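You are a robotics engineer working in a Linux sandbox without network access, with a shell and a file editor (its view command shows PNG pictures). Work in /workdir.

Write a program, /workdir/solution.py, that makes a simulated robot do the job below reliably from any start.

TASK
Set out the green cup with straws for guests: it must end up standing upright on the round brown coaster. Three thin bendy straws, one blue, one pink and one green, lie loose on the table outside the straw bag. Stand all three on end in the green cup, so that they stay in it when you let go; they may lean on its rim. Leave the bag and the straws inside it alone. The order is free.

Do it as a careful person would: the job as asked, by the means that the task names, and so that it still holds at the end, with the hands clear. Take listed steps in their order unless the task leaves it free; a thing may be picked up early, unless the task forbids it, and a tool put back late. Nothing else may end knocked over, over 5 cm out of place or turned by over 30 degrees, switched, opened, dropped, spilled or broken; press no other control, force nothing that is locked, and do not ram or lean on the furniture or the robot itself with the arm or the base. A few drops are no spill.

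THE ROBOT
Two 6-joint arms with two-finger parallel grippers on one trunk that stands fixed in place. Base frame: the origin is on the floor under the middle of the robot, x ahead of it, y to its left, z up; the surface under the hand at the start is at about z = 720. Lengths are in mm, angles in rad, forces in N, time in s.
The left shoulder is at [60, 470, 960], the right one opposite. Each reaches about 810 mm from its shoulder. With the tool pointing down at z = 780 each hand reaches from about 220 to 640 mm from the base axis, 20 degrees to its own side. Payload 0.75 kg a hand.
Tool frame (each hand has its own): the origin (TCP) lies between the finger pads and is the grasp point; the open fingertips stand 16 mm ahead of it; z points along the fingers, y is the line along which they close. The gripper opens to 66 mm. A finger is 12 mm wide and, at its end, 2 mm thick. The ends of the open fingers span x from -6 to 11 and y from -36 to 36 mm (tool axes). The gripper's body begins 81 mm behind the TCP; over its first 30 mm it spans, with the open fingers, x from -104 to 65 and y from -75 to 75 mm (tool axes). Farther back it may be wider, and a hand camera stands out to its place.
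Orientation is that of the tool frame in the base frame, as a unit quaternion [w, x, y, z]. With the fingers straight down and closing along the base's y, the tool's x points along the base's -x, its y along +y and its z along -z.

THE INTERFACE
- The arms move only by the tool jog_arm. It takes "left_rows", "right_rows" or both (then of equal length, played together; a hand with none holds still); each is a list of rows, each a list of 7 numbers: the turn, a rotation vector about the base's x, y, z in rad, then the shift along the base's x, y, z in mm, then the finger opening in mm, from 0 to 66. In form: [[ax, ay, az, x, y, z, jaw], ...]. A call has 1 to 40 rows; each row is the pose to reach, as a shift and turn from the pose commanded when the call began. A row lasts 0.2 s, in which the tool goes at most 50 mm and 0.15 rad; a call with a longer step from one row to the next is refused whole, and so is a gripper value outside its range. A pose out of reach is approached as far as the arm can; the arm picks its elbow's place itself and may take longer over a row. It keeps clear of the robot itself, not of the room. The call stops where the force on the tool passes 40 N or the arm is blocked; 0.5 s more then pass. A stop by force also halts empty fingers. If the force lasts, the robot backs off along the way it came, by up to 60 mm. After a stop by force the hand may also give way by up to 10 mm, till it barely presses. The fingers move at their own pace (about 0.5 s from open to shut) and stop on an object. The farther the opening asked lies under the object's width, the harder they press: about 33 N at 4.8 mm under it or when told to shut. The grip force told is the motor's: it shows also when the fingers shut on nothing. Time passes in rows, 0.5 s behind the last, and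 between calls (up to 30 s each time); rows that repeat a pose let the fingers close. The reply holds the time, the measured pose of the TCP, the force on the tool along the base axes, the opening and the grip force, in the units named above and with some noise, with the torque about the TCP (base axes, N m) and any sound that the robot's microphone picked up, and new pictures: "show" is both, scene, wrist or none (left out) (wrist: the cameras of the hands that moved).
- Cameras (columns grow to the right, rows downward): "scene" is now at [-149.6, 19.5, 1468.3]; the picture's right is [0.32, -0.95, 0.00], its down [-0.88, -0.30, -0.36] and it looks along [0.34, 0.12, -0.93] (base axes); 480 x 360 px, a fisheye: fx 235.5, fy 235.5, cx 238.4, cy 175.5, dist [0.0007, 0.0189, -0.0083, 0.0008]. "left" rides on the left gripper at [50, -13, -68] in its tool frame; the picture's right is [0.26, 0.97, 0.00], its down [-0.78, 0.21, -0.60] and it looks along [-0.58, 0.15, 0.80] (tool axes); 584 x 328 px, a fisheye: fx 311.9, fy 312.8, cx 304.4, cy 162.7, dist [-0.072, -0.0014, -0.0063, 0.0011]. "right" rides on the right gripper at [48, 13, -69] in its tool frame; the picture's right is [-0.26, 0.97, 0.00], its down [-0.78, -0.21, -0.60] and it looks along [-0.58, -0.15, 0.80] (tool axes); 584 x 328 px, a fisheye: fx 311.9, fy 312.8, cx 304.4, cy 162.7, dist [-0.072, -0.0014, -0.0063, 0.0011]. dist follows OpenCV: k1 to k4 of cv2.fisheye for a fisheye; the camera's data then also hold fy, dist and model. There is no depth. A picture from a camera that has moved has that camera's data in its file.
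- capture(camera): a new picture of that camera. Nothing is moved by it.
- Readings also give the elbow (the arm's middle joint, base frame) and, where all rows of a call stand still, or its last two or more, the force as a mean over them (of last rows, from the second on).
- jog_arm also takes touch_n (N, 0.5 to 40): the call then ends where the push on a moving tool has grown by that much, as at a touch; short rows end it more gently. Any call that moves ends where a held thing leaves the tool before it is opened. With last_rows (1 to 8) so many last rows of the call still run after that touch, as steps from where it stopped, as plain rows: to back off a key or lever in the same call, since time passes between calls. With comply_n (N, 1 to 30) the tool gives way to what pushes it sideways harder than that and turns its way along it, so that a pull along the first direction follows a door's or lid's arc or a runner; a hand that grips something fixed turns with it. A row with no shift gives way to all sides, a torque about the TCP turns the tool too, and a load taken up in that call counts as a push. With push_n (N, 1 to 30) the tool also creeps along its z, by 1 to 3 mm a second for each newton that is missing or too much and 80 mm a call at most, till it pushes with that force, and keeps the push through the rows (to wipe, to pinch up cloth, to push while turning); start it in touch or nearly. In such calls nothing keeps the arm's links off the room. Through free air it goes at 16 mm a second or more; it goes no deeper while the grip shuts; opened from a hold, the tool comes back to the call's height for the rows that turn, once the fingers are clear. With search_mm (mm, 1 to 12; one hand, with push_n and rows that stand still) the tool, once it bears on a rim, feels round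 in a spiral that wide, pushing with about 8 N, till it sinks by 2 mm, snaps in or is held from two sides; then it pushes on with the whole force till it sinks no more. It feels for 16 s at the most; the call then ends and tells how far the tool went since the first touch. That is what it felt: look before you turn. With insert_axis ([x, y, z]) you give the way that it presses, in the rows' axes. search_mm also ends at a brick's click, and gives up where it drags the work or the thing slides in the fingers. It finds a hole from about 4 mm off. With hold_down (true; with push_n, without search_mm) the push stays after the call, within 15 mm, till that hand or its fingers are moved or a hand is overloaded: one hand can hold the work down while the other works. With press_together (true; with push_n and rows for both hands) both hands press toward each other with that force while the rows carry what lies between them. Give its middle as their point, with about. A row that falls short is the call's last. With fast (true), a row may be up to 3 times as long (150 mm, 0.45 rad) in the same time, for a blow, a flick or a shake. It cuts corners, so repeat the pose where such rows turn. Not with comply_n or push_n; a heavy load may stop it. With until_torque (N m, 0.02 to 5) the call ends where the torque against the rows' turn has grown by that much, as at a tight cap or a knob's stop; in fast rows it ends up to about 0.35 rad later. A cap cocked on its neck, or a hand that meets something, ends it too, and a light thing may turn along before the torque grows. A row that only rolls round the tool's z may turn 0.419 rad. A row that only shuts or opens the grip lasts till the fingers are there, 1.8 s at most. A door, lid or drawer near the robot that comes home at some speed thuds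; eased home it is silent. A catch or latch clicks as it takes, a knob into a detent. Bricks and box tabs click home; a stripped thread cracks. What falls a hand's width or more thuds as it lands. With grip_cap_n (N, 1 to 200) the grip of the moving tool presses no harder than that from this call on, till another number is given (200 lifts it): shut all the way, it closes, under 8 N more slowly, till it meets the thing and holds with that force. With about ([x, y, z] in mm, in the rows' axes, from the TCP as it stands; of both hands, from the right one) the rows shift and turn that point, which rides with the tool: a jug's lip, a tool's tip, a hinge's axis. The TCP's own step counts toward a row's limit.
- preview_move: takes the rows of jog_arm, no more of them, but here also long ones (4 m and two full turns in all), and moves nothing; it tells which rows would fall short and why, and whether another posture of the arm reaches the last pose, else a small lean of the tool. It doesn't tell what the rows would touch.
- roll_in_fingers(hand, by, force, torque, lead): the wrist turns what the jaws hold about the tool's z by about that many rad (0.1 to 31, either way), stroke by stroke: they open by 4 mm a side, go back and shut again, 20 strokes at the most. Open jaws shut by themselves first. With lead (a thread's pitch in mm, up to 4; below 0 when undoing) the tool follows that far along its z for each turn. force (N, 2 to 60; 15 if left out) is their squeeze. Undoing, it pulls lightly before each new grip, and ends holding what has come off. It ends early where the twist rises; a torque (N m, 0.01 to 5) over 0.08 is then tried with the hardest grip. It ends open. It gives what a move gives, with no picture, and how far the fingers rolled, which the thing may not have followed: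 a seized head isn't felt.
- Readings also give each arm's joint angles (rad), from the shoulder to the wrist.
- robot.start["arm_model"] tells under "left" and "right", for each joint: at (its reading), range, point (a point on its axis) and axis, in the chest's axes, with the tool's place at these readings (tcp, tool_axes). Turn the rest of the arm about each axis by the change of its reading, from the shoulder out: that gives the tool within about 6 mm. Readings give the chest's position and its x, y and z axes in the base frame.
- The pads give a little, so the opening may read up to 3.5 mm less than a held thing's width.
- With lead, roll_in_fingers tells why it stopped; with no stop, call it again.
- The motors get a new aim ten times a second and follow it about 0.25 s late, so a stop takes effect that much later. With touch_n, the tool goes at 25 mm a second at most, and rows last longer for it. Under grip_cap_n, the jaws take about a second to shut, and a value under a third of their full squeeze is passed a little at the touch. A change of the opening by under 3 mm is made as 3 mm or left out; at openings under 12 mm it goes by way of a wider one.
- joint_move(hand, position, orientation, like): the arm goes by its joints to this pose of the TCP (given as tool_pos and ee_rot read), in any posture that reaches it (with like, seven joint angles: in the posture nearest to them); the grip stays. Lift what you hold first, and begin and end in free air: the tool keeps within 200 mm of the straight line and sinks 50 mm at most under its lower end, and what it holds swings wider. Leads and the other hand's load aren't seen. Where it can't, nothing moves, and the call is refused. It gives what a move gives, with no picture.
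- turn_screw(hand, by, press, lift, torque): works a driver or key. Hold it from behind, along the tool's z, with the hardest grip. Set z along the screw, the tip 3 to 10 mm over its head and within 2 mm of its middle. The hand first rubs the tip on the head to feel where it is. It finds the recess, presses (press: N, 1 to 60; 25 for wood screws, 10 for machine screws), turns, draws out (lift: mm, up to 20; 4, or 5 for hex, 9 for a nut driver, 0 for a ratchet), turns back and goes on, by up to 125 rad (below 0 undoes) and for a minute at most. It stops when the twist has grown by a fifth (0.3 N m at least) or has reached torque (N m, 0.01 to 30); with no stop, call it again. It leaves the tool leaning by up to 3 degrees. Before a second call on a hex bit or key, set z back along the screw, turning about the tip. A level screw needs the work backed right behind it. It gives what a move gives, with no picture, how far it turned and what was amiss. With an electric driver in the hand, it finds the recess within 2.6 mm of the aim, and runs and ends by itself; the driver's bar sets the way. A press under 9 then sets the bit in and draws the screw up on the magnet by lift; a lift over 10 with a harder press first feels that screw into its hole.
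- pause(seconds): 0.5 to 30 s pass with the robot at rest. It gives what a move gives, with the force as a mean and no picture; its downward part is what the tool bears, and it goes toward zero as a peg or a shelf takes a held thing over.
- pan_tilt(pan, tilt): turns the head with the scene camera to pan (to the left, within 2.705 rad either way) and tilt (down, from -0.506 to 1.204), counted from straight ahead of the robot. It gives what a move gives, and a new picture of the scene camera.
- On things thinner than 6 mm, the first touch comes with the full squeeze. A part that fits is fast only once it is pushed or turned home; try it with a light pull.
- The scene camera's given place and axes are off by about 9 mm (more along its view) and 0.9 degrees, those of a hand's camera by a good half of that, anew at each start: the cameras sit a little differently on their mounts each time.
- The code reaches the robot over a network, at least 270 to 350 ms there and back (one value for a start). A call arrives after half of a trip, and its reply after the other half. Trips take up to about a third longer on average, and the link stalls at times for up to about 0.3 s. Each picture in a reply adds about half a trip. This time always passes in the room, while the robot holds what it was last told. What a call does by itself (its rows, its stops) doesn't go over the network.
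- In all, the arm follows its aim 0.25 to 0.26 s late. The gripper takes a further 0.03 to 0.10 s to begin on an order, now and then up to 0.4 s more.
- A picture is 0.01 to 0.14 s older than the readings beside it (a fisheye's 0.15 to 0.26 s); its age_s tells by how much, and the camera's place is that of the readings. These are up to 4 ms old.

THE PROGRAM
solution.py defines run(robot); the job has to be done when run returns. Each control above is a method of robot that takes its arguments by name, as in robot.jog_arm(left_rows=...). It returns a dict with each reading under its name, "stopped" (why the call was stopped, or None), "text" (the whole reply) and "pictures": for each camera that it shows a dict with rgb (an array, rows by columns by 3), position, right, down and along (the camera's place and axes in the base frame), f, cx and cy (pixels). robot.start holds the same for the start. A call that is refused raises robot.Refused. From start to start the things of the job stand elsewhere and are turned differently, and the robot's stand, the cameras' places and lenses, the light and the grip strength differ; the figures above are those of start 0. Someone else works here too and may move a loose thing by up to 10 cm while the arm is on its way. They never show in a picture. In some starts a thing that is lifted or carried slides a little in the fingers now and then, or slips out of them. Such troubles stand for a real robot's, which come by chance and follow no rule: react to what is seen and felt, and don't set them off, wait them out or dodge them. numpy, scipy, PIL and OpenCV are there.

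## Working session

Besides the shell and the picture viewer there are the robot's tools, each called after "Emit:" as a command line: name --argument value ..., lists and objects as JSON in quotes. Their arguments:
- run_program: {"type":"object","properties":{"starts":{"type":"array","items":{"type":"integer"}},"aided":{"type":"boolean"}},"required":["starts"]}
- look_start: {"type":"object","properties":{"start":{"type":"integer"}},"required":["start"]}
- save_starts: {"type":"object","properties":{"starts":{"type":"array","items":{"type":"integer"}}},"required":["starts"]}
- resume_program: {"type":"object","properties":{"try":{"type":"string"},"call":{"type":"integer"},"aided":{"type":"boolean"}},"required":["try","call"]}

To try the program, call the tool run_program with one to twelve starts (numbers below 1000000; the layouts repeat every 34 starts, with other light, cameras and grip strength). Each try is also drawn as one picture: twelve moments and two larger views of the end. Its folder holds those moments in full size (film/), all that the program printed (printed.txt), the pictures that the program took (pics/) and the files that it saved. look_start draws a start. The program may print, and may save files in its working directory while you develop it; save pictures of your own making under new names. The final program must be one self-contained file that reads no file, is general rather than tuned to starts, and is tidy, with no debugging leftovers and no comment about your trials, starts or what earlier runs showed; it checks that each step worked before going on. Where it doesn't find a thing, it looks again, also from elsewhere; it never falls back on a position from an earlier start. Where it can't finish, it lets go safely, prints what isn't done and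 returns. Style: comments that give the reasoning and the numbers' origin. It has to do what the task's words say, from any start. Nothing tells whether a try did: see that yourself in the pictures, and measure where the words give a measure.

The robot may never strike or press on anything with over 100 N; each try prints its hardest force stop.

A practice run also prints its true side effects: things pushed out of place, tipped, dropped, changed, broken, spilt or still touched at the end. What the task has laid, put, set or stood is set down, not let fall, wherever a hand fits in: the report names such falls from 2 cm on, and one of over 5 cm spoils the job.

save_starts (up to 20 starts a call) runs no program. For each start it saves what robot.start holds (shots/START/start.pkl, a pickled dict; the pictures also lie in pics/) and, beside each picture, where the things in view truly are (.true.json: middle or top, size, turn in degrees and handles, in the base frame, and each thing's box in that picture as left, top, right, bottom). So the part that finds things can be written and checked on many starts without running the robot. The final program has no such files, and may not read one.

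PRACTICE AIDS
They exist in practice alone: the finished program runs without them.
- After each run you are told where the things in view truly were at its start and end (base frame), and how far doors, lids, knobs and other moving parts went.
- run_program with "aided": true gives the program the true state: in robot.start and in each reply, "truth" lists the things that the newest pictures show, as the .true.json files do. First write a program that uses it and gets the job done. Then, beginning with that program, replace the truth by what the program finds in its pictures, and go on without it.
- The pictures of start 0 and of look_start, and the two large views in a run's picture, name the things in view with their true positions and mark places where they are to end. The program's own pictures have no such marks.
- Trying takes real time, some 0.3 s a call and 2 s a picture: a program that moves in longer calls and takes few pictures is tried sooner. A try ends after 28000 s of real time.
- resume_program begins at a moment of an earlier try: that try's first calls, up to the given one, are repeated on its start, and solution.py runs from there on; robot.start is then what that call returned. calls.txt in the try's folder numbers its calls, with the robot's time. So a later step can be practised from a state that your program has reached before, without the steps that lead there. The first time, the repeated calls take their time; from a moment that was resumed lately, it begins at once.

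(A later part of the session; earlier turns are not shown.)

```bash
cd /workdir/dev; cat p4_cal.py p5_plan.py
```

```text
# ---------------------------------------------------------------------------------------------
# Calibration. The joints read up to 6 degrees wrong and the cameras sit a few mm off, while a
# straw is 6 mm thick. Both errors are fixed for a start, so one survey of the table finds them.

def fingertip_corners(hand, views):
    """The corners of the open fingertips: their places in the tool frame and their pixels."""
    # The fingers are the only thing that stays dark in all of a hand's pictures.
    image = np.percentile([v.level for v in views], 80, axis=0).astype(np.float32)
    contrast = np.log(image + 0.12)
    shifts = np.array(list(product(range(-36, 37), repeat=2)), float)[:, None]
    places, pixels = [], []
    for outline, y in ((NEAR_FINGER, -OPEN / 2), (FAR_FINGER, OPEN / 2)):
        points = np.insert(outline, 1, y * OUTWARD[hand.side], axis=1)
        corners = views[0].project_local((points - hand.mount[0]) @ hand.mount[1])
        dots, normals = [], []
        for a, b in zip(corners, corners[1:]):
            normal = unit((b - a)[::-1] * (-1, 1))
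            dots += list(np.linspace(a, b, 16)[2:-2])
            normals += 12 * [normal * np.sign(normal @ (a + b - corners[0] - corners[3]))]
        dots, normals = np.array(dots), np.array(normals)
        rise = (sample(contrast, dots + shifts + 2 * normals)
                - sample(contrast, dots + shifts - 2 * normals))
        dots += shifts[np.clip(rise, -0.3, 0.5).mean(1).argmax()]
        edges = edge_near(image, dots, normals, 5).reshape(3, 12, 2).astype(np.float32)
        lines = [cv2.fitLine(edge, cv2.DIST_L1, 0, 0.01, 0.01).ravel() for edge in edges]
        for a, b, point in zip(lines, lines[1:], points[1:]):
            way = np.linalg.lstsq(np.c_[a[:2], -b[:2]], b[2:] - a[2:], rcond=None)[0][0]
            pixels.append(a[2:] + way * a[:2])
            places.append(point)
    return np.array(places), np.array(pixels)


class Sighting:
    """A thing seen in one view before calibration, when lengths may be a sixth off."""

    def __init__(self, view, name):
        self.view, self.name = view, name
        self.found = view.find_round(name, slack=4) if name in SHAPE else view.find_lying(name, 30)

    def place(self):
        """The thing's x, y and heading by this view alone."""
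        if self.name in SHAPE:
            return np.array([*self.found[0][:2], 0.0])
        a, b = self.view.whole_straw(self.found)
        return np.array([*(a + b)[:2] / 2, math.atan2(*(b - a)[1::-1])])

    def misfit(self, origin, axes, place):
        """In pixels, weighted by how sharply each feature is found."""
        if self.name in SHAPE:
            rays = self.found[1][np.linspace(0, len(self.found[1]) - 1, 16).astype(int)] @ axes.T
            miss, way = cylinder_miss(origin, rays, (*place[:2], TABLE), *SHAPE[self.name])
            return 0.5 * miss / way * self.view.focal[0]
        _, true, streak = self.found
        ends = on_level(origin, streak.ends @ axes.T, TABLE + STRAW_RADIUS)
        scale = self.view.focal[0] / np.linalg.norm(ends - origin, axis=1)
        along, across = rot_z(place[2])[:2, :2].T @ (ends[:, :2] - place[:2]).T
        too_far = along - STRAW_LENGTH / 2 * np.sign(along - along[::-1])
        return np.r_[1.5 * across * scale, 0.7 * (too_far * scale)[true]]


def calibrate(hands, views):
    """Make all views agree on where things are; returns the correction of the head's camera.

    The unknowns are each arm's joint offsets and camera mount, the head camera's place and the
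    things' places. The things' known sizes set the scale, the fingertips tie camera to fingers.
    """
    sightings = [Sighting(view, name) for view in views for name in (*SHAPE, *STRAWS)]
    # A thing that the head's first and last view show at different places has been moved.
    names = []
    for name in {s.name: None for s in sightings if s.found}:
        by_head = [s.place()[:2] for s in sightings if s.name == name and s.found and not s.view.fine]
        if not by_head or (len(by_head) > 1 and math.dist(by_head[0], by_head[-1]) < 10):
            names.append(name)
    sightings = [s for s in sightings if s.found and s.name in names]
    places = np.array([next(s for s in sightings if s.name == n).place() for n in names])
    own = [[v for v in views if v.camera == hand.side] for hand in hands]
    corners = [fingertip_corners(hand, seen) for hand, seen in zip(hands, own)]
    mounts = [hand.mount for hand in hands]
    heads = [(v, v.origin, v.axes) for v in views if not v.fine]
    # How far off each unknown may be, after the robot's description.
    spread = np.array(2 * (6 * [0.05] + 3 * [4] + 3 * [0.006]) + 3 * [6] + 3 * [0.01]
                      + len(names) * [50, 50, 0.3])

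    def adopt(x):
        for hand, seen, mount, part in zip(hands, own, mounts, x[:24].reshape(2, 12)):
            hand.offsets, hand.mount = part[:6], (mount[0] + part[6:9], mount[1] @ turn(part[9:]))
            for view in seen:
                view.origin, view.axes = hand.camera_place(view.joints)
        for view, origin, axes in heads:
            view.origin, view.axes = origin + x[24:27], turn(x[27:30]) @ axes
        moved = places + x[30:].reshape(-1, 3)
        return [s.misfit(s.view.origin, s.view.axes, moved[names.index(s.name)]) for s in sightings]

    def misfit(x):
        parts = adopt(x) + [0.7 * x / spread]
        for hand, seen, (points, pixels) in zip(hands, own, corners):
            local = (points - hand.mount[0]) @ hand.mount[1]
            parts.append(0.7 * (seen[0].project_local(local) - pixels).ravel())
            # The offsets turn the tool by degrees but shift it by no more than some mm.
            q = seen[0].joints
            parts.append((forward(hand.side, q + hand.offsets)[0] - forward(hand.side, q)[0]) / 8)
        return np.concatenate(parts)

    x = np.zeros(len(spread))
    for loss, scale in (("soft_l1", 2), ("cauchy", 1), ("soft_l1", 1)):
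        x = least_squares(misfit, x, loss=loss, f_scale=scale, x_scale=spread, max_nfev=15).x
        if loss == "cauchy":  # what still does not fit was taken for something that it is not
            sightings = [s for s, miss in zip(sightings, adopt(x)) if np.abs(miss).mean() < 2.5]
    adopt(x)
    fewest = min(sum(s.view.camera == hand.side for s in sightings) for hand in hands)
    return (x[24:27], turn(x[27:30])), fewest


def find_glasses(views):
    """Middles of the clear tumblers, told by the thin dark ring that their rims draw."""
    grid = np.stack(np.meshgrid(np.arange(200.0, 860, 2), np.arange(-600.0, 600, 2),
                                [TABLE + GLASS_HEIGHT], indexing="ij"), -1)[:, :, 0]
    ring = np.zeros((43, 43), np.float32)  # drawn in sixteenths of the grid's 2 mm cells
    cv2.circle(ring, (21 * 16, 21 * 16), int(GLASS_RADIUS * 8), 1.0, shift=4)
    score = np.zeros(grid.shape[:2])
    for view in (v for v in views if v.fine):
        thin = cv2.morphologyEx(np.log(view.level + 0.05), cv2.MORPH_BLACKHAT, np.ones((7, 7)))
        thin *= (view.strength < 0.25) & (cv2.dilate(view.level, np.ones((5, 5))) > 0.42)
        lines = cv2.dilate(sample(np.minimum(thin / 0.12, 1), view.project(grid)), np.ones((2, 2)))
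        score = np.maximum(score, cv2.filter2D(lines, -1, ring / ring.sum()))
    glasses = []
    while score.max() > 0.86:  # other clutter does not close the ring that far
        glasses.append(grid[np.unravel_index(score.argmax(), score.shape)])
        score[np.linalg.norm(grid - glasses[-1], axis=2) < 2 * GLASS_RADIUS] = 0
    return glasses


# ---------------------------------------------------------------------------------------------
# Keeping clear, and choosing how to grip. Obstacles are balls: rows of x, y, z and a radius.

def balls(points, radius):
    return np.c_[np.reshape(points, (-1, 3)), np.full(np.size(points) // 3, radius)]


def vessel(foot, radius, height):
    """Balls for a cup or glass: small ones round the rim, a large one for body and ornaments."""
    rim = [foot + radius * heading(a) + (height - 5) * UP for a in np.arange(18) * math.pi / 9]
    return np.vstack([balls(rim, 6), balls(foot + 0.44 * height * UP, 0.56 * height)])


# The robot's own deck overhangs the table: its edge is at x = 170, from z = 800 to 833.
DECK = np.vstack([balls(list(product([165], range(-610, 611, 15), [805, 828])), 5),
                  balls(list(product([40, 110], range(-600, 601, 50), [793])), 40)])
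# Boxes (low and high corner) round the half of a hand that lies toward the tool's +y. The first
# three are the finger and move with it; then the rail, the two cameras and the wrist.
HAND_BOXES = np.array([[[-3, 0, 4], [10, 4, 16]], [[-8, 0, -20], [18, 12, 4]],
                       [[-22, 0, -81], [28, 27, -20]], [[-25, 0, -115], [25, 75, -81]],
                       [[25, 0, -98], [70, 32, -60]], [[-104, 0, -160], [-25, 28, -100]],
                       [[-35, 0, -230], [35, 35, -115]]], float)


def hand_boxes(jaw):
    boxes = HAND_BOXES.copy()
    boxes[:3, :, 1] += jaw / 2
    return boxes[:, 0], boxes[:, 1]


def clearance(pose, jaw, obstacles, straw=None):
    """Least distance from a hand and the straw it holds to the obstacles, and of its body to the
    table, which only the fingers are meant to come near."""
    (tcp, axes), (low, high) = pose, hand_boxes(jaw)
    local = (obstacles[:, :3] - tcp) @ axes
    mirrored = np.c_[local[:, 0], np.abs(local[:, 1]), local[:, 2]][:, None]
    outside = np.maximum(np.maximum(low - mirrored, mirrored - high), 0)
    gaps = np.sqrt((outside**2).sum(2).min(1))
    up = axes[2] * (1, -np.sign(axes[2, 1]), 1)
    height = tcp[2] + np.minimum(low[3:] * up, high[3:] * up).sum(1).min()
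    if straw is not None:
        gaps = np.minimum(gaps, np.linalg.norm(local[:, None] - straw, axis=2).min(1) - STRAW_RADIUS)
        height = min(height, tcp[2] + (straw @ axes[2]).min())
    return min((gaps - obstacles[:, 3]).min(), height - TABLE)


def arm_balls(hand):
    """An arm as an obstacle for the other one."""
    tcp, axes, elbow, wrist = forward(hand.side, hand.joints)
    parts = np.array([[0, 25, 0], [0, -25, 0], [0, 50, -90], [0, -50, -90], [45, 0, -80],
                      [-70, 0, -130], [0, 0, -150]])
    return balls([*(tcp + parts @ axes.T), *np.linspace(wrist, elbow, 6)], 50)


def route(hand, goal, obstacles):
    """A path to the joint angles goal that keeps clear, if need be by way of higher places."""
    def room(q):
        tcp, axes = forward(hand.side, q)[:2]
        return min(clearance((tcp, axes), hand.jaw, obstacles, hand.straw), tcp[2] - TABLE - 16)

    def detours(q):
        """The pose itself, then ever higher: straight up, or swung up about the shoulder."""
        above = [hand.reach(shifted(forward(hand.side, q), h * UP)) for h in (70, 150, 240)]
        swung = [q - (0, a, 0, 0, 0, 0) for a in (0.25, 0.5, 0.8)]
        return [q] + [p for pair in zip(above, swung) for p in pair if p is not None]

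    start = hand.joints
    at_start, at_goal = room(start), room(goal)

    def clear(a, b):
        # 35 mm cover the arm's cutting corners; close to its ends a path may be as tight as they.
        for q in np.linspace(a, b, 3 + int(np.abs(b - a).max() / 0.04)):
            if room(q) < min(35, at_start - 3 + 30 * np.abs(q - start).max(),
                             at_goal - 3 + 30 * np.abs(q - goal).max()):
                return False
        return True

    outs = [q for q in detours(start) if clear(start, q)]
    ins = [q for q in detours(goal) if clear(q, goal)]
    for i, k in sorted(product(range(len(outs)), range(len(ins))), key=sum):
        if clear(outs[i], ins[k]):
            return [outs[i], ins[k], goal]
    return None


def cost(hand, poses, jaw, obstacles):
    """How awkward it is to take these poses: infinite if one is out of reach or collides."""
    path = [hand.reach(pose) for pose in poses]
    if any(q is None for q in path):
        return math.inf
    room = min(clearance(pose, jaw, obstacles) for pose in poses)
    if room < 3:
        return math.inf
    # A nearly straight elbow or wrist follows less exactly; a wrist near its stop cannot correct.
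    strain = max(5 * max(0, 1 - q[2]) + 4 * max(0, 0.6 - q[4]) + 2 * max(0, abs(q[5]) - 2.5)
                 + 2 * max(0, abs(q[3]) - 2) + 4 * max(0, q[1] - 0.95) for q in path)
    return strain + 3 * max(0, 1 - room / 30) ** 2


def bearing(hand, point):
    """The direction from a hand's shoulder to a point."""
    return math.atan2(*(point - shoulder(hand.side))[1::-1])


def rim_pinch(cup, azimuth, flip, pitch):
    """The pose that pinches the cup's wall: the cup is wider than the gripper opens."""
    axes, tangent = tool_axes(azimuth + flip * math.pi / 2, pitch), heading(azimuth + math.pi / 2)
    corners = np.insert(np.vstack([NEAR_FINGER[:3], [-9.0, -17.0]]), 1, 0, axis=1)
    edge = np.linspace(corners[:-1], corners[1:], 20).reshape(-1, 3) @ axes.T
    # A slanting finger lies across the round wall: it goes in less deep, and what goes in is
    # centred on the wall, so that the flat pads hold the cup at three places.
    rim = edge[:, 2].min() + 24 - 11 * abs(pitch)
    across = edge[edge[:, 2] < rim] @ tangent
    inner = math.sqrt((CUP_RADIUS - CUP_WALL) ** 2 - min(np.ptp(across) / 2, 25) ** 2)
    return (cup + (CUP_RADIUS + inner) / 2 * heading(azimuth) + (CUP_HEIGHT - rim) * UP
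            - (across.min() + across.max()) / 2 * tangent), axes


def carried(pose, cup, goal, swing):
    """The pose of the hand that holds the cup, once the cup is at goal and turned by swing."""
    return goal + rot_z(swing) @ (pose[0] - cup), rot_z(swing) @ pose[1]


def straw_pinch(ends, inset, flip, pitch, roll):
    """The pose that pinches a lying straw inset mm from its first end, the fingertips on the table.

    The fingers slant toward the long part by pitch, which spares the wrist that much of the
    quarter turn that stands the straw up. Roll leans the hand sideways, away from an obstacle.
    """
    along = unit(ends[1] - ends[0])
    yaw = math.atan2(flip * along[1], flip * along[0])
    axes = turn(roll * along) @ tool_axes(yaw, flip * pitch)
    corners = np.insert(NEAR_FINGER[1:3], 1, 0, axis=1) @ axes.T
    tcp = ends[0] + inset * along - corners.mean(0)
    tcp[2] = TABLE - corners[:, 2].min()
    return tcp, axes


def straw_upright(straw, tip, direction, lean):
    """The pose that puts the held straw's tip there, its top leaning away in that direction."""
    along = unit(straw[-1] - straw[0])
    ahead = unit(UP - along[2] * along)  # the tool's z, made square to the straw
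    down = -math.cos(lean) * UP - math.sin(lean) * heading(direction)
    away = math.cos(lean) * heading(direction) - math.sin(lean) * UP
    axes = np.c_[down, away, np.cross(down, away)] @ np.array([along, ahead, np.cross(along, ahead)])
    return tip - axes @ straw[-1], axes


def in_tool(pose, ends):
    """Points along a straw in the frame of the hand that holds it; the last is the tip."""
    return (np.linspace(*ends, 12) - pose[0]) @ pose[1]


def insertion(straw, cup, direction):
    """Poses with the tip over the cup, at its rim, and just over its floor.

    Leaning by 24 degrees with the tip 20 mm to the near side, the straw passes the rim 24 mm to
    the far side: clear of both walls, and with little left to sink until it rests on the rim.
    """
    tips = ((0, CUP_HEIGHT + 40), (0, CUP_HEIGHT), (-20, CUP_FLOOR + 4))
    return [straw_upright(straw, cup + way * heading(direction) + height * UP, direction,
                          math.radians(24)) for way, height in tips]
```

```bash
cd /workdir/dev; cat p6_job.py; cat devwrap.py lib.py e3.py t_plan.py
```

```text
# ---------------------------------------------------------------------------------------------
# The job

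# Poses of the left hand (the right one's are mirrored): x, y, z, then yaw, pitch and roll in
# degrees. The survey turns every joint well both ways, with the fingers far above the cup.
PARK = (300, 430, 1030, 0, 0, 0)
SURVEY = ((330, 200, 1000, -35, 0, 0), (300, 200, 960, -85, -15, 0), (430, 130, 950, -150, -5, 0),
          (520, 280, 960, -115, 10, 20), (360, 100, 920, -110, -20, 20), (420, 120, 960, 160, -60, 0))
CUP_JAW, STRAW_JAW = 30.0, 20.0      # openings that leave a finger 7 mm or more of room
CUP_GRIP, STRAW_GRIP = 20.0, 10.0    # N: far more than the weights need, yet gentle on plastic
CARRY = 24.0                         # the cup passes over straws and coaster, and cannot fall far
OFF_CENTRE = COASTER_RADIUS - CUP_RADIUS + 2  # beyond this the cup's foot overhangs the coaster


class Job:
    def __init__(self, robot):
        self.robot = robot
        self.hands = [Hand(robot, side) for side in SIDES]
        self.head_error = np.zeros(3), np.eye(3)
        # Where things were last seen; self.seen names those seen since the last inspection began.
        self.cup = self.coaster = self.figure = None
        self.lying, self.standing, self.glasses, self.seen = {}, {}, [], set()
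        self.tried = Counter()  # ways of gripping already used, so that a retry takes another

    # -- Moving and looking

    def other(self, hand):
        return self.hands[1 - self.hands.index(hand)]

    def obstacles(self, but=None):
        """All that stands or lies about, but for the thing that is to be gripped."""
        parts = [DECK] + [vessel(g * (1, 1, 0) + TABLE * UP, GLASS_RADIUS, GLASS_HEIGHT)
                          for g in self.glasses]
        if self.cup is not None and but != "cup":
            parts.append(vessel(self.cup, CUP_RADIUS, CUP_HEIGHT))
        for colour, ends in {**self.lying, **self.standing}.items():
            if colour != but:
                parts.append(balls(np.linspace(*ends, 20), STRAW_RADIUS + 1))
        return np.vstack(parts)

    def travel(self, hand, pose):
        """Bring a hand to a pose through free air; tells whether there was a way."""
        obstacles = np.vstack([self.obstacles(), arm_balls(self.other(hand))])
        goal = hand.reach(pose)
        if goal is None or clearance(pose, hand.jaw, obstacles, hand.straw) < 3:
            return False
        if np.abs(goal - hand.joints).max() > 0.04:
            path = route(hand, goal, obstacles)
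            if path is None:
                return False
            hand.follow(path)
        return True

    def visit(self, hand, entry):
        """Travel to PARK or to a pose of the SURVEY."""
        x, y, z, yaw, pitch, roll = entry
        s = OUTWARD[hand.side]
        axes = tool_axes(*np.radians([s * yaw, pitch, s * roll]))
        return self.travel(hand, (np.array([x, s * y, z], float), axes))

    def park(self, *hands):
        for hand in hands:
            if not self.visit(hand, PARK):
                raise Setback(f"the {hand.side} hand finds no way back")

    def head_view(self):
        picture = self.robot.capture(camera="scene")["pictures"]["scene"]
        (origin, axes), (shift, twist) = stated_place(picture), self.head_error
        return View("scene", picture, origin + shift, twist @ axes)

    def watch(self, hand, point, slopes=(35, 50), swings=(0, 20, -20, 40, -40), avoid=None):
        """A view of a point between the open fingers, from the side of the hand's shoulder.

        With avoid, the view is at least 40 degrees off that direction. None if there is no way.
        """
        obstacles = np.vstack([self.obstacles(), arm_balls(self.other(hand))])
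        camera_tilt = math.acos(hand.mount[1][2, 2])
        for swing, slope, distance in product(swings, slopes, (370, 430, 310, 500)):
            yaw, slope = bearing(hand, point) + math.radians(swing) * OUTWARD[hand.side], math.radians(slope)
            if avoid is not None and abs(math.sin(yaw - avoid)) < 0.64:
                continue
            axes = tool_axes(yaw, math.pi / 2 - slope - camera_tilt)
            sight = math.cos(slope) * heading(yaw) - math.sin(slope) * UP
            pose = point - distance * sight - axes @ (hand.mount[0] * (1, 0, 1)), axes
            if clearance(pose, OPEN, obstacles) > 40 and self.travel(hand, pose):
                return hand.look()
        return None

    def note(self, view):
        """Take over whatever a view shows; returns the names of those things."""
        names = set()
        found = view.find_round("coaster")
        if found:
            self.coaster = found[0]
            names.add("coaster")
        found = view.find_round("cup")
        if found and self.coaster is not None and math.dist(found[0], self.coaster) < COASTER_RADIUS:
            found = view.find_round("cup", TABLE + COASTER_HEIGHT)
        if found:
            if self.cup is not None and math.dist(found[0], self.cup) > 20:
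                self.figure = None
            self.cup = found[0]
            names.add("cup")
            figure = view.find_figure(self.cup) if view.fine else None
            self.figure = self.figure if figure is None else figure
        for colour in STRAWS:
            found = view.find_lying(colour, 12) if colour not in self.standing else None
            if found:
                self.lying[colour] = view.whole_straw(found, self.lying.get(colour))
                names.add(colour)
        self.seen |= names
        return names

    def survey(self):
        """Views of the whole table: from the head, from each hand in turn, from the head again."""
        self.park(*self.hands)
        views = [self.head_view()]
        for hand in self.hands:
            views += [hand.look() for entry in SURVEY if self.visit(hand, entry)]
            self.park(hand)
        return views + [self.head_view()]

    def prepare(self):
        self.robot.pan_tilt(pan=0.0, tilt=0.9)  # the middle of the picture on the middle of the table
        views = self.survey()
        self.head_error, fewest = calibrate(self.hands, views)
        if fewest < 8:
            raise Setback("too little was seen to calibrate the arms")
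        self.glasses = find_glasses(views)
        for view in views:
            self.note(view)
        self.glasses = [g for g in self.glasses
                        if self.cup is None or math.dist(g[:2], self.cup[:2]) > 2 * GLASS_RADIUS]

    # -- The cup

    def cup_plan(self, hand, cup, goal, obstacles):
        """The best way for a hand to take the cup to goal: (cost, key, grip, swing)."""
        # Unseen, the figure is on the side that faces away from the robot.
        figure = math.atan2(cup[1], cup[0]) if self.figure is None else self.figure
        grips = []
        for degrees, flip, pitch in product(range(0, 360, 15), (1, -1), range(-50, 51, 10)):
            azimuth, key = math.radians(degrees), ("cup", hand.side, degrees // 45)
            grip = rim_pinch(cup, azimuth, flip, math.radians(pitch))
            price = cost(hand, [grip, shifted(grip, 45 * UP)], CUP_JAW, obstacles)
            crowded = max(0, 0.85 - np.abs(wrap(azimuth - figure - ORNAMENTS)).min())
            grips.append((price + 7 * crowded + (pitch / 35) ** 2 + self.tried[key], key, grip))
        best = (math.inf, None, None, None)
        for price, key, grip in sorted(grips, key=lambda g: g[0]):
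            if price >= best[0]:
                break
            extra, swing = self.cup_swing(hand, grip, cup, goal, obstacles)
            if price + extra < best[0]:
                best = (price + extra, key, grip, swing)
        return best

    @staticmethod
    def cup_swing(hand, grip, cup, goal, obstacles):
        """By how much the held cup is best turned on its way to goal: (cost, swing)."""
        options = []
        for swing in np.radians(range(-120, 121, 15)):
            end = carried(grip, cup, goal, swing)
            price = cost(hand, [end, shifted(end, 45 * UP)], CUP_JAW, obstacles)
            options.append((price + 0.3 * abs(swing), swing, end))
        for price, swing, end in sorted(options, key=lambda o: o[0]):
            if price < math.inf and hand.line(shifted(grip, CARRY * UP), shifted(end, CARRY * UP)):
                return price, swing
        return math.inf, None

    def choose_for_cup(self):
        """(hand, key, grip, swing, goal): to the coaster, or else to where the other hand takes over."""
        obstacles, top = self.obstacles("cup"), self.coaster + COASTER_HEIGHT * UP
        plans = [(*self.cup_plan(hand, self.cup, top, obstacles), hand) for hand in self.hands]
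        price, key, grip, swing, hand = min(plans, key=lambda p: p[0])
        if price < 6:
            return hand, key, grip, swing, top
        giver = min(self.hands, key=lambda h: math.dist(shoulder(h.side), self.cup))
        things = np.vstack([obstacles, balls(self.coaster, COASTER_RADIUS)])
        # Both arms reach best near the middle line, about 430 mm ahead.
        spots = [np.array([x, y, TABLE]) for x, y in product(range(300, 601, 20), range(-120, 121, 20))]
        for spot in sorted(spots, key=lambda s: math.hypot(s[0] - 430, 2 * s[1])):
            room = (np.linalg.norm(things[:, :2] - spot[:2], axis=1) - things[:, 3]).min()
            if room > CUP_RADIUS + 20 and math.dist(spot, self.cup) > 50:
                relay = self.cup_plan(giver, self.cup, spot, obstacles)
                if relay[0] < price - 1:
                    return (giver, *relay[1:], spot)
                break
        if price == math.inf:
            raise Setback("no hand can take the cup to the coaster")
        return hand, key, grip, swing, top

    def grip_cup(self):
        """Pinch the cup's wall after a close look; returns (hand, swing, goal)."""
        for _ in range(4):
            hand, key, grip, swing, goal = self.choose_for_cup()
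            self.park(self.other(hand))
            if not any(self.travel(hand, shifted(backed_off(grip, back), 40 * UP)) for back in (70, 35, 0)):
                self.tried[key] += 3
                continue
            cup, figure = self.cup, self.figure
            if "cup" not in self.note(hand.look()):
                self.tried[key] += 1
                raise Setback("the cup is not seen under the hand")
            same_figure = self.figure is None or (figure is not None and abs(wrap(self.figure - figure)) < 0.3)
            if math.dist(cup, self.cup) < 20 and same_figure:
                break
        else:
            raise Setback("the hand did not get above the cup")
        self.tried[key] += 0.5
        grip = shifted(grip, self.cup - cup)
        hand.set_jaw(CUP_JAW)
        hand.slide(shifted(grip, 45 * UP), shifted(grip, 34 * UP))
        hand.feel(grip)
        self.robot.note("at rim", (hand.pose[0] - grip[0]) @ grip[1])
        hand.set_jaw(0, CUP_GRIP)
        return hand, swing, goal

    def move_cup(self):
        hand, swing, goal = self.grip_cup()
        helper, grip, cup = self.other(hand), hand.pose, self.cup
        end = carried(grip, cup, goal, swing)
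        hand.slide(shifted(grip, CARRY * UP), step=6)
        self.cup, self.figure = goal + CARRY * UP, None if self.figure is None else self.figure + swing
        hand.slide(shifted(end, CARRY * UP), step=10)
        view = self.watch(helper, goal + 40 * UP)
        held = view.find_round("cup", goal[2] + CARRY)
        coaster = view.find_round("coaster")
        self.robot.note("held", held and held[0], coaster and coaster[0], goal, hand.pose[0] - end[0])
        if held and coaster and goal[2] > TABLE:
            end = shifted(hand.pose, (coaster[0] - held[0]) * (1, 1, 0) + (end[0] - hand.pose[0]) * UP)
        hand.slide(shifted(end, CARRY * UP), shifted(end, 12 * UP), step=4, within=2)
        left = hand.feel(shifted(end, -6 * UP), pressing=True)
        self.robot.note("set down", left, hand.pose[0] - end[0])
        hand.set_jaw(CUP_JAW)
        self.cup = goal
        hand.slide(shifted(hand.pose, 50 * UP), step=8, within=8)
        hand.set_jaw(OPEN)

    # -- The straws

    def insertion_plans(self, hand, straw, obstacles):
        """Directions in which the straw may be made to lean, with their costs, best first."""
        plans = []
        for swing in np.radians(range(-75, 76, 15)):
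            direction = bearing(hand, self.cup) + swing
            over, _, down = insertion(straw, self.cup, direction)
            price = cost(hand, [over, down, backed_off(down, 50)], STRAW_JAW, obstacles)
            # Toward the middle, the hand would stand in the way of the one that watches.
            plans.append((price + 0.3 * abs(swing) + 1.5 * max(0, swing * OUTWARD[hand.side]), direction))
        return sorted(p for p in plans if p[0] < math.inf)

    def choose_for_straw(self, colour):
        """(hand, key, which end, way of pinching): the easiest pinch that also stands the straw up."""
        obstacles, options = self.obstacles(colour), []
        for hand, order, flip, pitch, inset in product(self.hands, (1, -1), (1, -1), (0, 15, 30), (25, 50)):
            ends, key, pinches = self.lying[colour][::order], (colour, hand.side, order, flip), []
            for roll in (0, 7, -7, 14, -14, 21, -21):
                way = (inset, flip, math.radians(pitch), math.radians(roll))
                grip = straw_pinch(ends, *way)
                price = cost(hand, [grip, backed_off(grip, 60)], STRAW_JAW, obstacles)
                pinches.append((price + abs(roll) / 6 + (pitch / 35) ** 2 + inset / 40, way))
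            price, way = min(pinches)
            if price < math.inf:
                plans = self.insertion_plans(hand, in_tool(straw_pinch(ends, *way), ends), obstacles)
                if plans:
                    options.append((price + plans[0][0] + self.tried[key], hand, key, order, way))
        if not options:
            raise Setback(f"no hand can take the {colour} straw")
        return min(options, key=lambda o: o[0])[1:]

    def grip_straw(self, colour):
        """Pinch a lying straw after a close look; returns the hand that holds it."""
        for _ in range(4):
            hand, key, order, way = self.choose_for_straw(colour)
            ends = self.lying[colour][::order]
            self.park(self.other(hand))
            if not any(self.travel(hand, backed_off(straw_pinch(ends, *way), back)) for back in (90, 120, 60)):
                self.tried[key] += 3
                continue
            if colour not in self.note(hand.look()):
                del self.lying[colour]
                self.tried[key] += 1
                raise Setback(f"the {colour} straw is not seen under the hand")
            former, ends = ends, min(self.lying[colour], self.lying[colour][::-1], key=lambda e: math.dist(e[0], ends[0]))
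            if np.abs(ends - former).max() < 20:
                break
        else:
            raise Setback(f"the hand did not get above the {colour} straw")
        self.tried[key] += 1
        grip = straw_pinch(ends, *way)
        self.robot.note("pinch", colour, hand.side, np.round(way, 2), ends - former)
        hand.set_jaw(STRAW_JAW)
        hand.feel(backed_off(grip, 35), 8)
        hand.feel(backed_off(grip, 12))
        left = hand.feel(backed_off(grip, -6), pressing=True)
        hand.set_jaw(STRAW_JAW)
        self.robot.note('eased', (hand.pose[0] - grip[0]) @ grip[1])
        self.robot.note("touch", left, (hand.pose[0] - grip[0]) @ grip[1])
        hand.set_jaw(4, 16)
        self.robot.note("width", hand.width, hand.force)
        hand.straw = in_tool(grip, ends)
        del self.lying[colour]
        hand.slide(backed_off(grip, 40), step=6, within=6)
        self.robot.note("width lifted", hand.width, hand.force)
        if hand.force < 1:
            raise Setback(f"the fingers missed the {colour} straw")
        return hand

    def stand_straw(self, colour):
        hand = self.grip_straw(colour)
        for _, direction in self.insertion_plans(hand, hand.straw, self.obstacles()):
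            if self.travel(hand, insertion(hand.straw, self.cup, direction)[0]):
                break
        else:
            raise Setback("no way leads over the cup")
        view = self.watch(self.other(hand), self.cup + CUP_HEIGHT * UP, avoid=direction)
        self.note(view)
        self.lying.pop(colour, None)
        tcp, axes = hand.pose
        for streak in view.streaks(colour):
            rays, eye = streak.ends @ view.axes.T @ axes, (view.origin - tcp) @ axes
            ends = eye - rays * (eye[1] / rays[:, 1:2])
            self.robot.note("held straw", ends, hand.straw[[0, -1]], streak.beyond)
        _, rim, down = insertion(hand.straw, self.cup, direction)
        hand.slide(insertion(hand.straw, self.cup, direction)[0], rim, down, step=8)
        self.other(hand).look()
        hand.set_jaw(STRAW_JAW + 6)
        self.standing[colour] = hand.straw[[-1, 0]] @ down[1].T + down[0]
        hand.straw = None
        hand.slide(backed_off(down, 50), step=8, within=8)
        hand.set_jaw(OPEN)
        self.other(hand).look()


def run(robot):
    job = Job(robot)
    job.prepare()
    for step in [job.move_cup] + [lambda c=c: job.stand_straw(c) for c in STRAWS]:
        try:
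            step()
        except Setback as setback:
            print(setback)
            for hand in job.hands:
                hand.straw = None
                hand.set_jaw(OPEN)
    for hand in job.hands:
        job.note(job.watch(hand, job.cup + CUP_HEIGHT * UP))
        robot.note("end", job.cup, job.coaster)
    job.park(*job.hands)


# ---- development logging (not part of the final file)
import pickle as _pickle
class _Rec:
    def __init__(s,robot): s._r=robot; s.start=robot.start; s.Refused=robot.Refused; s.log=[('start',{},robot.start)]; s.truth=robot.start.get('truth')
    def __getattr__(s,n):
        f=getattr(s._r,n)
        def g(**k):
            r=f(**k); s.log.append((n,k,r))
            if r.get('truth'): s.truth=r['truth']
            return r
        return g
    def note(s,*a):
        s.log.append(('note',a,{}))
        with np.printoptions(precision=1,suppress=True,linewidth=250): print(len(s.log),*[round(x,1) if isinstance(x,float) else str(x).replace(chr(10),'') for x in a])
_run=run
def run(robot):
    rec=_Rec(robot)
    try: _run(rec)
    finally: _pickle.dump(rec.log,open('log.pkl','wb'))
import pickle,json,sys,glob,time
from view import grid
exec(open('/workdir/dev/p1_head.py').read()); exec(open('/workdir/dev/p2_view.py').read())
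np.set_printoptions(linewidth=200,suppress=True,precision=2)
def load(run): return pickle.load(open(f'/workdir/runs/{run}/log.pkl','rb'))
def truth(start):
    th={}
    for c in ['scene','left','right']:
        for t in json.load(open(f'/workdir/shots/{start%34}/pics/000_{c}.true.json'))['things']:
            th[(t['name'],tuple(t.get('centre',t.get('top'))))]=t
    T={'straws':[]}
    for (n,c),t in th.items():
        if n=='coaster': T['coaster']=np.array(c)
        if n=='green straw cup':
            a=np.radians(t['yaw']); T['cup']=np.array(c[:2])+rot_z(a)[:2,:2]@[1.0,-7.9]; T['cupyaw']=t['yaw']
        if n=='short bendy straw':
            a=np.radians(t['yaw']); T['straws'].append((np.array(c),heading(a)))
    return T
def given(c):
    u,_,vt=np.linalg.svd(np.stack([c['right'],c['down'],c['along']],1)); return np.array(c['position'],float),u@vt
def qR(q): return Rotation.from_quat([q[1],q[2],q[3],q[0]]).as_matrix()
def rd(r,side): return np.delete(np.array(r[side+'_joint angles'],float),2)
def calls(run,a,b):
    L=load(run)
    for i,(n,k,r) in list(enumerate(L))[a:b]:
        if n=='note': print(i,'note',k[0]); continue
        if n!='jog_arm': print(i,n,k); continue
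        s='left' if 'left_rows' in k else 'right'; rows=k[s+'_rows']
        print(i,s[0],len(rows),np.round(rows[-1][3:],1),{x:k[x] for x in k if 'rows' not in x},'->',r['t'],r[s+'_tool_pos'],'F',r[s+'_contact_force'],'w',r[s+'_width'],r[s+'_grasp_force'],r['stopped'] or '',*[l for l in r['text'].split('\n') if 'sound' in l or 'heard' in l])
def shots(run,idx,name='../m0.png',cols=3,scale=.8):
    L=load(run); ims=[];lab=[]
    for i in idx:
        for cam,c in L[i][2].get('pictures',{}).items(): ims.append(c['rgb']); lab.append(f'{i} {cam}')
    grid(ims,name,cols,lab,scale)
def state(robot,mid):
    T=robot.capture(camera='scene')['truth']; T=T['things'] if isinstance(T,dict) else T
    T=[t for t in T if t['name']=='short bendy straw']
    if not T: return None
    t=min(T,key=lambda t:math.dist(t['centre'][:2],mid[:2]))
    return t if math.dist(t['centre'][:2],mid[:2])<40 else None
def run(robot):
    job = Job(robot); job.prepare(); job.insertion_plans=lambda *a:[(0,0)]
    h=job.hands[0]
    for cap in (200,3):
        o=[]
        for a,c in ((14,5),(14,5),(14,5),(8.2,5),(8.2,5),(8.2,5),(7.2,4),(7.2,4),(5.5,5),(5,4.5)):
            h.set_jaw(14,200)
            if a<14: h.set_jaw(a)
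            w=h.width; h.set_jaw(c,cap); o.append(f'{a}({w})>{c}:{h.width}/{h.force}')
        print('air',cap,*o)
    h.set_jaw(OPEN,200)
    for mode,colour in enumerate(STRAWS):
      try:
        hand, key, order, way = job.choose_for_straw(colour)
        ends = job.lying[colour][::order]
        job.park(job.other(hand))
        job.travel(hand, backed_off(straw_pinch(ends, *way), 90)); job.note(hand.look())
        ends = min(job.lying[colour], job.lying[colour][::-1], key=lambda e: math.dist(e[0], ends[0]))
        grip = straw_pinch(ends, *way); hand.set_jaw(20,200)
        hand.feel(backed_off(grip, 35), 8); hand.feel(backed_off(grip, 12)); hand.feel(backed_off(grip, -3), pressing=True); hand.set_jaw(14)
        robot.jog_arm(**{hand.side+'_rows':[[0,0,0,0,0,z,14.] for z in (1,2,3,4)]}); o=[]
        s0=state(robot,ends.mean(0))
        if mode==0: print(s0)
        for c in (6,5.6,5.6,5.2,5.2,4.8,4.8,4.4,4.4,4,4,3.6,3.6,3.2):
            if mode==0: hand.set_jaw(c,3)
            if mode==1: hand.set_jaw(c+3.1,200); hand.set_jaw(c,3)
            if mode==2: hand.set_jaw(c+3.1,200); hand.set_jaw(c)
            s=state(robot,ends.mean(0))
            o.append(f'{c}:{hand.width}/{hand.force}')
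            hand.set_jaw(14,200)
            s=state(robot,ends.mean(0))
            if s and s['centre'][2]<722.6: o.append('CRUSHED'); break
        print(mode,hand.side,*o)
        if mode==0: print(s)
        hand.set_jaw(20); hand.slide(backed_off(grip,60),within=10); hand.set_jaw(OPEN); hand.look()
      except Setback as e: print(e)
exec(open('/workdir/dev/lib.py').read()); exec(open('/workdir/dev/core.py').read())
class R:
    def note(s,*a): pass
def mkjob(s):
    r=R(); r.start=pickle.load(open(f'/workdir/shots/{s}/start.pkl','rb')); j=Job(r); T=truth(s)
    j.cup=np.r_[T['cup'],720.]; j.coaster=np.r_[T['coaster'][:2],720.]; j.figure=math.radians(T['cupyaw']+82)
    j.lying={c:np.array([m-98.5*u,m+98.5*u]) for c,(m,u) in zip(STRAWS,T['straws'])}
    for c in ['scene','left','right']:
        for t in json.load(open(f'/workdir/shots/{s}/pics/000_{c}.true.json'))['things']:
            if t['name']=='tumbler': j.glasses.append(np.array(t['centre'],float))
    return j
if __name__=='__main__':
  for s in map(int,sys.argv[1:]):
    j=mkjob(s); t=time.time()
    hand,key,grip,swing,goal=j.choose_for_cup()
    o=f"{s} {key[1]} az{key[2]} tilt {math.degrees(math.acos(-grip[1][2,2])):.0f} sw {math.degrees(swing):.0f} {'RELAY'+str(goal) if goal[2]==720 else ''} {time.time()-t:.1f}s |"
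    j.cup=j.coaster+6*UP
    for c in STRAWS:
        try:
            hand,key,order,way=j.choose_for_straw(c); ends=j.lying.pop(c)[::order]; st=in_tool(straw_pinch(ends,*way),ends)
            p,d=j.insertion_plans(hand,st,j.obstacles())[0]
            o+=f" {hand.side[0]} in{way[0]} f{way[1]} p{math.degrees(way[2]):.0f} r{math.degrees(way[3]):.0f} c{p:.1f} sw{math.degrees(d-bearing(hand,j.cup)):.0f} |"
            f=j.cup+4*UP-36*heading(d); j.standing[c]=np.array([f,f+197*(.8*UP+.6*heading(d))])
        except Setback as e: o+=f' {e} |'
    print(o,f'{time.time()-t:.1f}s',flush=True)
```

```bash
cd /workdir/dev; ls ../runs; cat e4.py g.py; for r in ../runs/00[89]* ../runs/01*; do echo == $r; cut -c1-420 $r/printed.txt | head -20; done
```

```text
003_start0
004_start1
004_start17
004_start2
004_start6
005_start6
006_start2
006_start6
007_start2
007_start6
008_start2
008_start20
008_start6
009_start2
009_start6
010_start2
010_start6
011_start6
012_start6
def run(robot):
    sg=1
    def jaw(a,dz=0,n=1,**k): return robot.jog_arm(left_rows=[[0,0,0,0,0,dz,a]]*n,right_rows=[[0,0,0,0,0,dz,a]]*n,**k)
    for a in (20,14,10,6,3,0,5,9,13):
        jaw(a,n=4); jaw(a,n=2,show='wrist'); robot.note('static',a)
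    for cap,a,b,n in ((200,9.5,5.5,14),(200,30,5.5,8),(16,10,5.5,10),(3,10,5.5,8),(3,12,0,6),(200,34,30,6)):
        for k in range(n):
            jaw(40,grip_cap_n=200); jaw(a); sg=-sg
            jaw(b,dz=3*sg,grip_cap_n=cap,show='wrist'); robot.capture(camera='left'); robot.pause(seconds=1.); robot.log.append(('mark',(cap,a,b),{}))
exec(open('/workdir/dev/lib.py').read())
L=load('012_start6')
st=[L[i-1][2] for i,e in enumerate(L) if e[0]=='note']
def gap(c):
    g=c['rgb'][...,2].astype(np.float32)[118:126,215:390].mean(0); g/=c['rgb'][40:60,280:340,2].mean(); return np.clip((g-.68)/.17,0,1).sum()
G=np.array([gap(r['pictures']['left']) for r in st]); W=np.array([r['left_width'] for r in st]); o=np.argsort(W)
print(np.c_[W,G][o].T)
f=np.polyfit(G[W>1],W[W>1],1); cur=None
for i,e in enumerate(L):
    if e[0]=='mark':
        if e[1]!=cur: print('\n',e[1],end=' '); cur=e[1]
        a,b,c=L[i-3][2],L[i-2][2],L[i-1][2]
        print(f"[{L[i-4][2]['left_width']} p{np.polyval(f,gap(a['pictures']['left'])):.1f} r{a['left_width']} p{np.polyval(f,gap(b['pictures']['left'])):.1f} r{c['left_width']}]",end=' ')
== ../runs/008_start2
0 left 6.0:5.8/1.9 5.5:7.5/3.3 5.0:5.8/0.6 4.5:5.5/0.0 4.0:4.6/0.0 3.5:3.5/1.3 3.0:2.9/3.3 2.0:2.9/3.7
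1 left 6.0:7.2/2.6 5.5:4.9/1.1 5.0:4.9/0.0 4.5:4.1/0.5 4.0:4.6/0.6 3.5:3.8/1.7 3.0:3.5/0.2 2.0:2.6/4.4
Traceback (most recent call last):
  File "solution.py", line 1192, in run
    try: _run(rec)
         ~~~~^^^^^
  File "solution.py", line 1157, in run
    hand, key, order, way = job.choose_for_straw(colour)
                            ~~~~~~~~~~~~~~~~~~~~^^^^^^^^
  File "solution.py", line 1072, in choose_for_straw
    raise Setback(f"no hand can take the {colour} straw")
<run_path>.Setback: no hand can take the green straw
== ../runs/008_start20
0 left 6.0:7.2/0.8 5.5:5.8/1.4 5.0:4.3/0.6 4.5:4.7/0.3 4.0:4.7/0.3 3.5:3.6/1.9 3.0:3.6/2.6 2.0:2.9/3.1
1 left 6.0:6.5/0.1 5.5:6.1/0.1 5.0:4.7/1.1 4.5:5.4/1.8 4.0:4.0/0.4 3.5:4.0/2.0 3.0:3.6/2.0 2.0:2.9/4.4
Traceback (most recent call last):
  File "solution.py", line 1192, in run
    try: _run(rec)
         ~~~~^^^^^
  File "solution.py", line 1157, in run
    hand, key, order, way = job.choose_for_straw(colour)
                            ~~~~~~~~~~~~~~~~~~~~^^^^^^^^
  File "solution.py", line 1072, in choose_for_straw
    raise Setback(f"no hand can take the {colour} straw")
<run_path>.Setback: no hand can take the green straw
== ../runs/008_start6
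0 left 6.0:5.9/2.0 5.5:5.6/2.1 5.0:4.9/0.0 4.5:4.0/0.2 4.0:3.9/0.0 3.5:3.9/0.5 3.0:4.4/0.2 2.0:2.6/4.4
1 left 6.0:5.9/2.1 5.5:5.9/0.5 5.0:4.9/0.1 4.5:4.9/0.1 4.0:3.9/0.4 3.5:3.6/1.1 3.0:3.6/0.2 2.0:2.9/4.4
Traceback (most recent call last):
  File "solution.py", line 1192, in run
    try: _run(rec)
         ~~~~^^^^^
  File "solution.py", line 1163, in run
    hand.feel(backed_off(grip, 35), 8); hand.feel(backed_off(grip, 12)); hand.feel(backed_off(grip, -6), pressing=True); hand.set_jaw(20)
                                                                         ~~~~~~~~~^^^^^^^^^^^^^^^^^^^^^^^^^^^^^^^^^^^^^
  File "solution.py", line 489, in feel
    raise Setback(f"the {self.side} arm cannot reach that far")
<run_path>.Setback: the left arm cannot reach that far
== ../runs/009_start2
lift 0.0 -0.2 -0.2 -0.2 -0.2 -0.2 0.7
0 left 0,2:2.9/4.1>2.9/4.5 0,3:2.9/4.5>2.9/4.8 0,4:0.0/19.0>0.0/18.5 0,5:0.0/19.4>0.0/18.8 0,6:0.0/6.7>0.0/6.2
lift 0.5
1 left 4.5,3:5.5/4.8>5.2/4.8 4,3:4.6/5.4>4.6/5.1 3.5,3:5.8/2.3>5.8/3.0 3,3:5.5/1.8>5.5/2.2 2,3:2.3/13.7>2.3/13.5
lift 0.3 0.3 0.3 0.3 0.3 0.3 1.0
2 right 5,7:5.8/0.1>5.8/0.1 4.5,7:5.5/0.0>5.5/0.0 4,7:3.5/1.7>3.5/1.0 3.5,7:3.2/0.7>3.2/0.3 3,7:4.3/0.0>4.3/0.0
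== ../runs/009_start6
lift -0.5 -0.5 -0.5 -0.5 0.3 0.3 0.3 -0.2 0.8
0 left 0,2:5.5/2.2>5.5/2.0 0,3:2.9/3.7>2.9/3.6 0,4:2.5/5.8>2.5/5.3 0,5:0.0/25.9>0.0/25.4 0,6:0.0/18.9>0.0/19.4
lift 0.0 0.0 0.8
1 right 4.5,3:3.9/0.9>3.9/0.8 4,3:3.6/0.2>3.6/0.9 3.5,3:6.2/2.6>6.1/1.8 3,3:3.1/2.9>3.1/2.5 2,3:2.7/3.9>2.7/3.6
lift 0.0 0.0 0.0 -0.4 -0.4 -0.4 -0.0 0.4 0.0 0.0 1.7
2 right 5,7:5.5/1.0>5.5/1.4 4.5,7:4.0/0.2>4.0/0.0 4,7:4.0/0.1>4.0/0.0 3.5,7:4.0/0.0>4.0/0.0 3,7:4.0/0.2>4.0/0.1
== ../runs/010_start2
air 200 14(13.6)>5:5.2/0.1 14(14.2)>5:4.3/0.1 14(14.5)>5:4.9/0.1 8.2(7.8)>5:5.2/0.0 8.2(8.7)>5:5.2/0.1 8.2(8.4)>5:4.6/0.0 7.2(7.0)>4:4.1/0.0 7.2(6.1)>4:4.3/0.1 5.5(4.9)>5:4.9/0.1 5(5.8)>4.5:5.8/0.0
air 3 14(13.6)>5:5.5/0.0 14(14.5)>5:4.9/0.1 14(13.9)>5:3.8/0.1 8.2(7.8)>5:4.9/0.0 8.2(7.8)>5:6.1/0.1 8.2(8.1)>5:6.1/0.0 7.2(8.1)>4:4.1/0.0 7.2(8.1)>4:4.3/0.1 5.5(4.6)>5:4.6/0.0 5(5.5)>4.5:5.5/0.1
{'name': 'short bendy straw', 'centre': [386.0, 235.0, 723.0], 'size': [197.0, 6.0, 6.0], 'yaw': 69.0, 'tilt': 0, 'foot_top_z': [721.0, 726.0]}
0 left 6:6.7/0.7 5.6:5.8/0.3 5.6:5.8/0.7 5.2:5.5/0.4 5.2:6.4/0.4 4.8:5.5/0.1 CRUSHED
{'name': 'short bendy straw', 'centre': [386.0, 236.0, 722.0], 'size': [197.0, 6.0, 6.0], 'yaw': 68.0, 'tilt': 0, 'foot_top_z': [719.0, 725.0]}
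1 left 6:6.1/0.1 5.6:5.5/0.1 5.6:5.5/0.3 5.2:5.5/0.3 5.2:6.1/0.5 4.8:5.2/1.0 4.8:5.2/1.0 4.4:4.6/3.0 CRUSHED
2 right 6:5.8/0.0 CRUSHED
== ../runs/010_start6
air 200 14(14.0)>5:4.2/0.1 14(14.0)>5:4.2/0.1 14(14.0)>5:4.3/0.1 8.2(8.5)>5:4.9/0.0 8.2(7.9)>5:4.7/0.1 8.2(7.5)>5:4.8/0.1 7.2(7.7)>4:3.2/0.0 7.2(6.6)>4:4.4/0.2 5.5(4.8)>5:4.8/0.1 5(5.7)>4.5:5.7/0.0
air 3 14(13.7)>5:5.5/0.0 14(14.6)>5:4.9/0.0 14(14.0)>5:3.9/0.0 8.2(7.7)>5:6.0/0.1 8.2(8.1)>5:4.9/0.0 8.2(7.9)>5:6.0/0.0 7.2(8.1)>4:4.9/0.1 7.2(7.9)>4:3.2/0.0 5.5(6.4)>5:6.4/0.1 5(4.7)>4.5:4.7/0.3
{'name': 'short bendy straw', 'centre': [365.0, 156.0, 723.0], 'size': [197.0, 6.0, 6.0], 'yaw': -72.0, 'tilt': 0, 'foot_top_z': [721.0, 726.0]}
0 left 6:5.7/1.5 5.6:5.5/0.0 CRUSHED
{'name': 'short bendy straw', 'centre': [366.0, 157.0, 722.0], 'size': [197.0, 6.0, 6.0], 'yaw': -72.0, 'tilt': 0, 'foot_top_z': [719.0, 725.0]}
1 right 6:6.8/0.1 5.6:5.9/0.7 5.6:6.2/0.1 5.2:4.9/0.4 5.2:4.9/0.0 CRUSHED
2 right 6:6.2/0.9 5.6:5.9/1.5 5.6:5.9/0.0 CRUSHED
== ../runs/011_start6
200 8:[1.6]4.9/0,4.9>4.9>4.9 12:[1.5]5.9/0,5.9>5.9>5.9 18:[1.5]5.6/0,5.5>5.6>5.6 24:[1.5]5.1/0,4.9>5.1>5.1 30:[1.6]4.3/0,4.2>4.3>4.3 36:[1.2]4.5/0,4.2>4.5>4.5 42:[1.6]4.9/0,4.3>4.9>4.9 48:[1.5]6.1/0,4.9>6.1>6.1 54:[1.5]4.4/0,5.6>4.4>4.4 60:[1.5]4.5/0,5.3>4.5>4.5 66:[1.5]4.5/0,5.2>4.5>4.5
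16 8:[1.6]8.2/0,5.5>5.3>5.3 10:[1.5]4.5/0,6.1>4.5>4.5 12:[1.6]10.1/0,5.7>11.1>6.1 14:[1.6]5.6/0,8.7>5.6>5.6 16:[1.6]10.0/0,10.1>8.5>4.4 18:[1.1]4.5/0,4.3>4.5>4.5 20:[1.6]5.1/0,5.2>5.1>5.1 23:[1.1]8.7/0,8.7>10.1>4.5 26:[2.0]11.6/0,10.1>5.6>5.6 30:[1.1]9.8/0,10.7>9.1>6.2 34:[1.5]5.5/0,10.4>4.7>4.7 40:[1.7]9.9/0,10.5>9.2>5.2 50:[1.5]25.2/0,20.2>4.5>4.5
7 8:[1.6]4.8/0,6.8>4.8>4.8 10:[1.6]4.5/0,4.5>4.5>4.5 12:[1.5]4.3/0,4.4>4.3>4.3 14:[1.6]4.7/0,7.3>4.7>4.7 16:[1.6]7.4/0,5.9>4.7>4.7 18:[1.2]7.5/0,0.0>4.4>4.4 20:[1.5]5.3/0,4.0>5.3>5.3 23:[1.5]4.5/0,6.2>4.5>4.5 26:[1.0]15.6/0,16.2>5.2>5.2 30:[1.6]12.3/0,13.7>4.4>4.4 40:[1.3]27.4/0,28.5>2.2>5.9
3 8:[1.5]4.9/0,5.1>4.9>4.9 9:[1.6]4.3/0,5.7>4.3>4.3 10:[1.6]4.5/0,4.5>4.5>4.5 11:[1.6]5.1/0,5.1>5.1>5.1 12:[1.6]4.8/0,5.6>4.8>4.8 14:[1.6]4.7/0,5.5>4.7>4.7 16:[1.2]5.7/0,5.7>5.9>5.9 18:[1.6]5.5/0,6.0>5.5>5.5 20:[1.6]4.5/0,4.2>4.5>4.5 24:[1.6]7.0/0,6.2>6.0>6.0 30:[1.6]14.0/0,14.3>6.1>6.1
1 8:[1.5]4.5/0,5.5>4.5>4.5 10:[1.6]5.9/0,4.8>5.9>5.9 12:[1.6]6.0/0,0.0>5.5>5.5 16:[1.0]0.0/0,0.0>6.0>4.9 20:[1.5]4.2/0,0.0>4.2>4.2 30:[1.5]14.0/0,14.0>5.5>5.5
== ../runs/012_start6
4 static 20
7 static 14
10 static 10
13 static 6
16 static 3
19 static 0
22 static 5
25 static 9
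28 static 13
```

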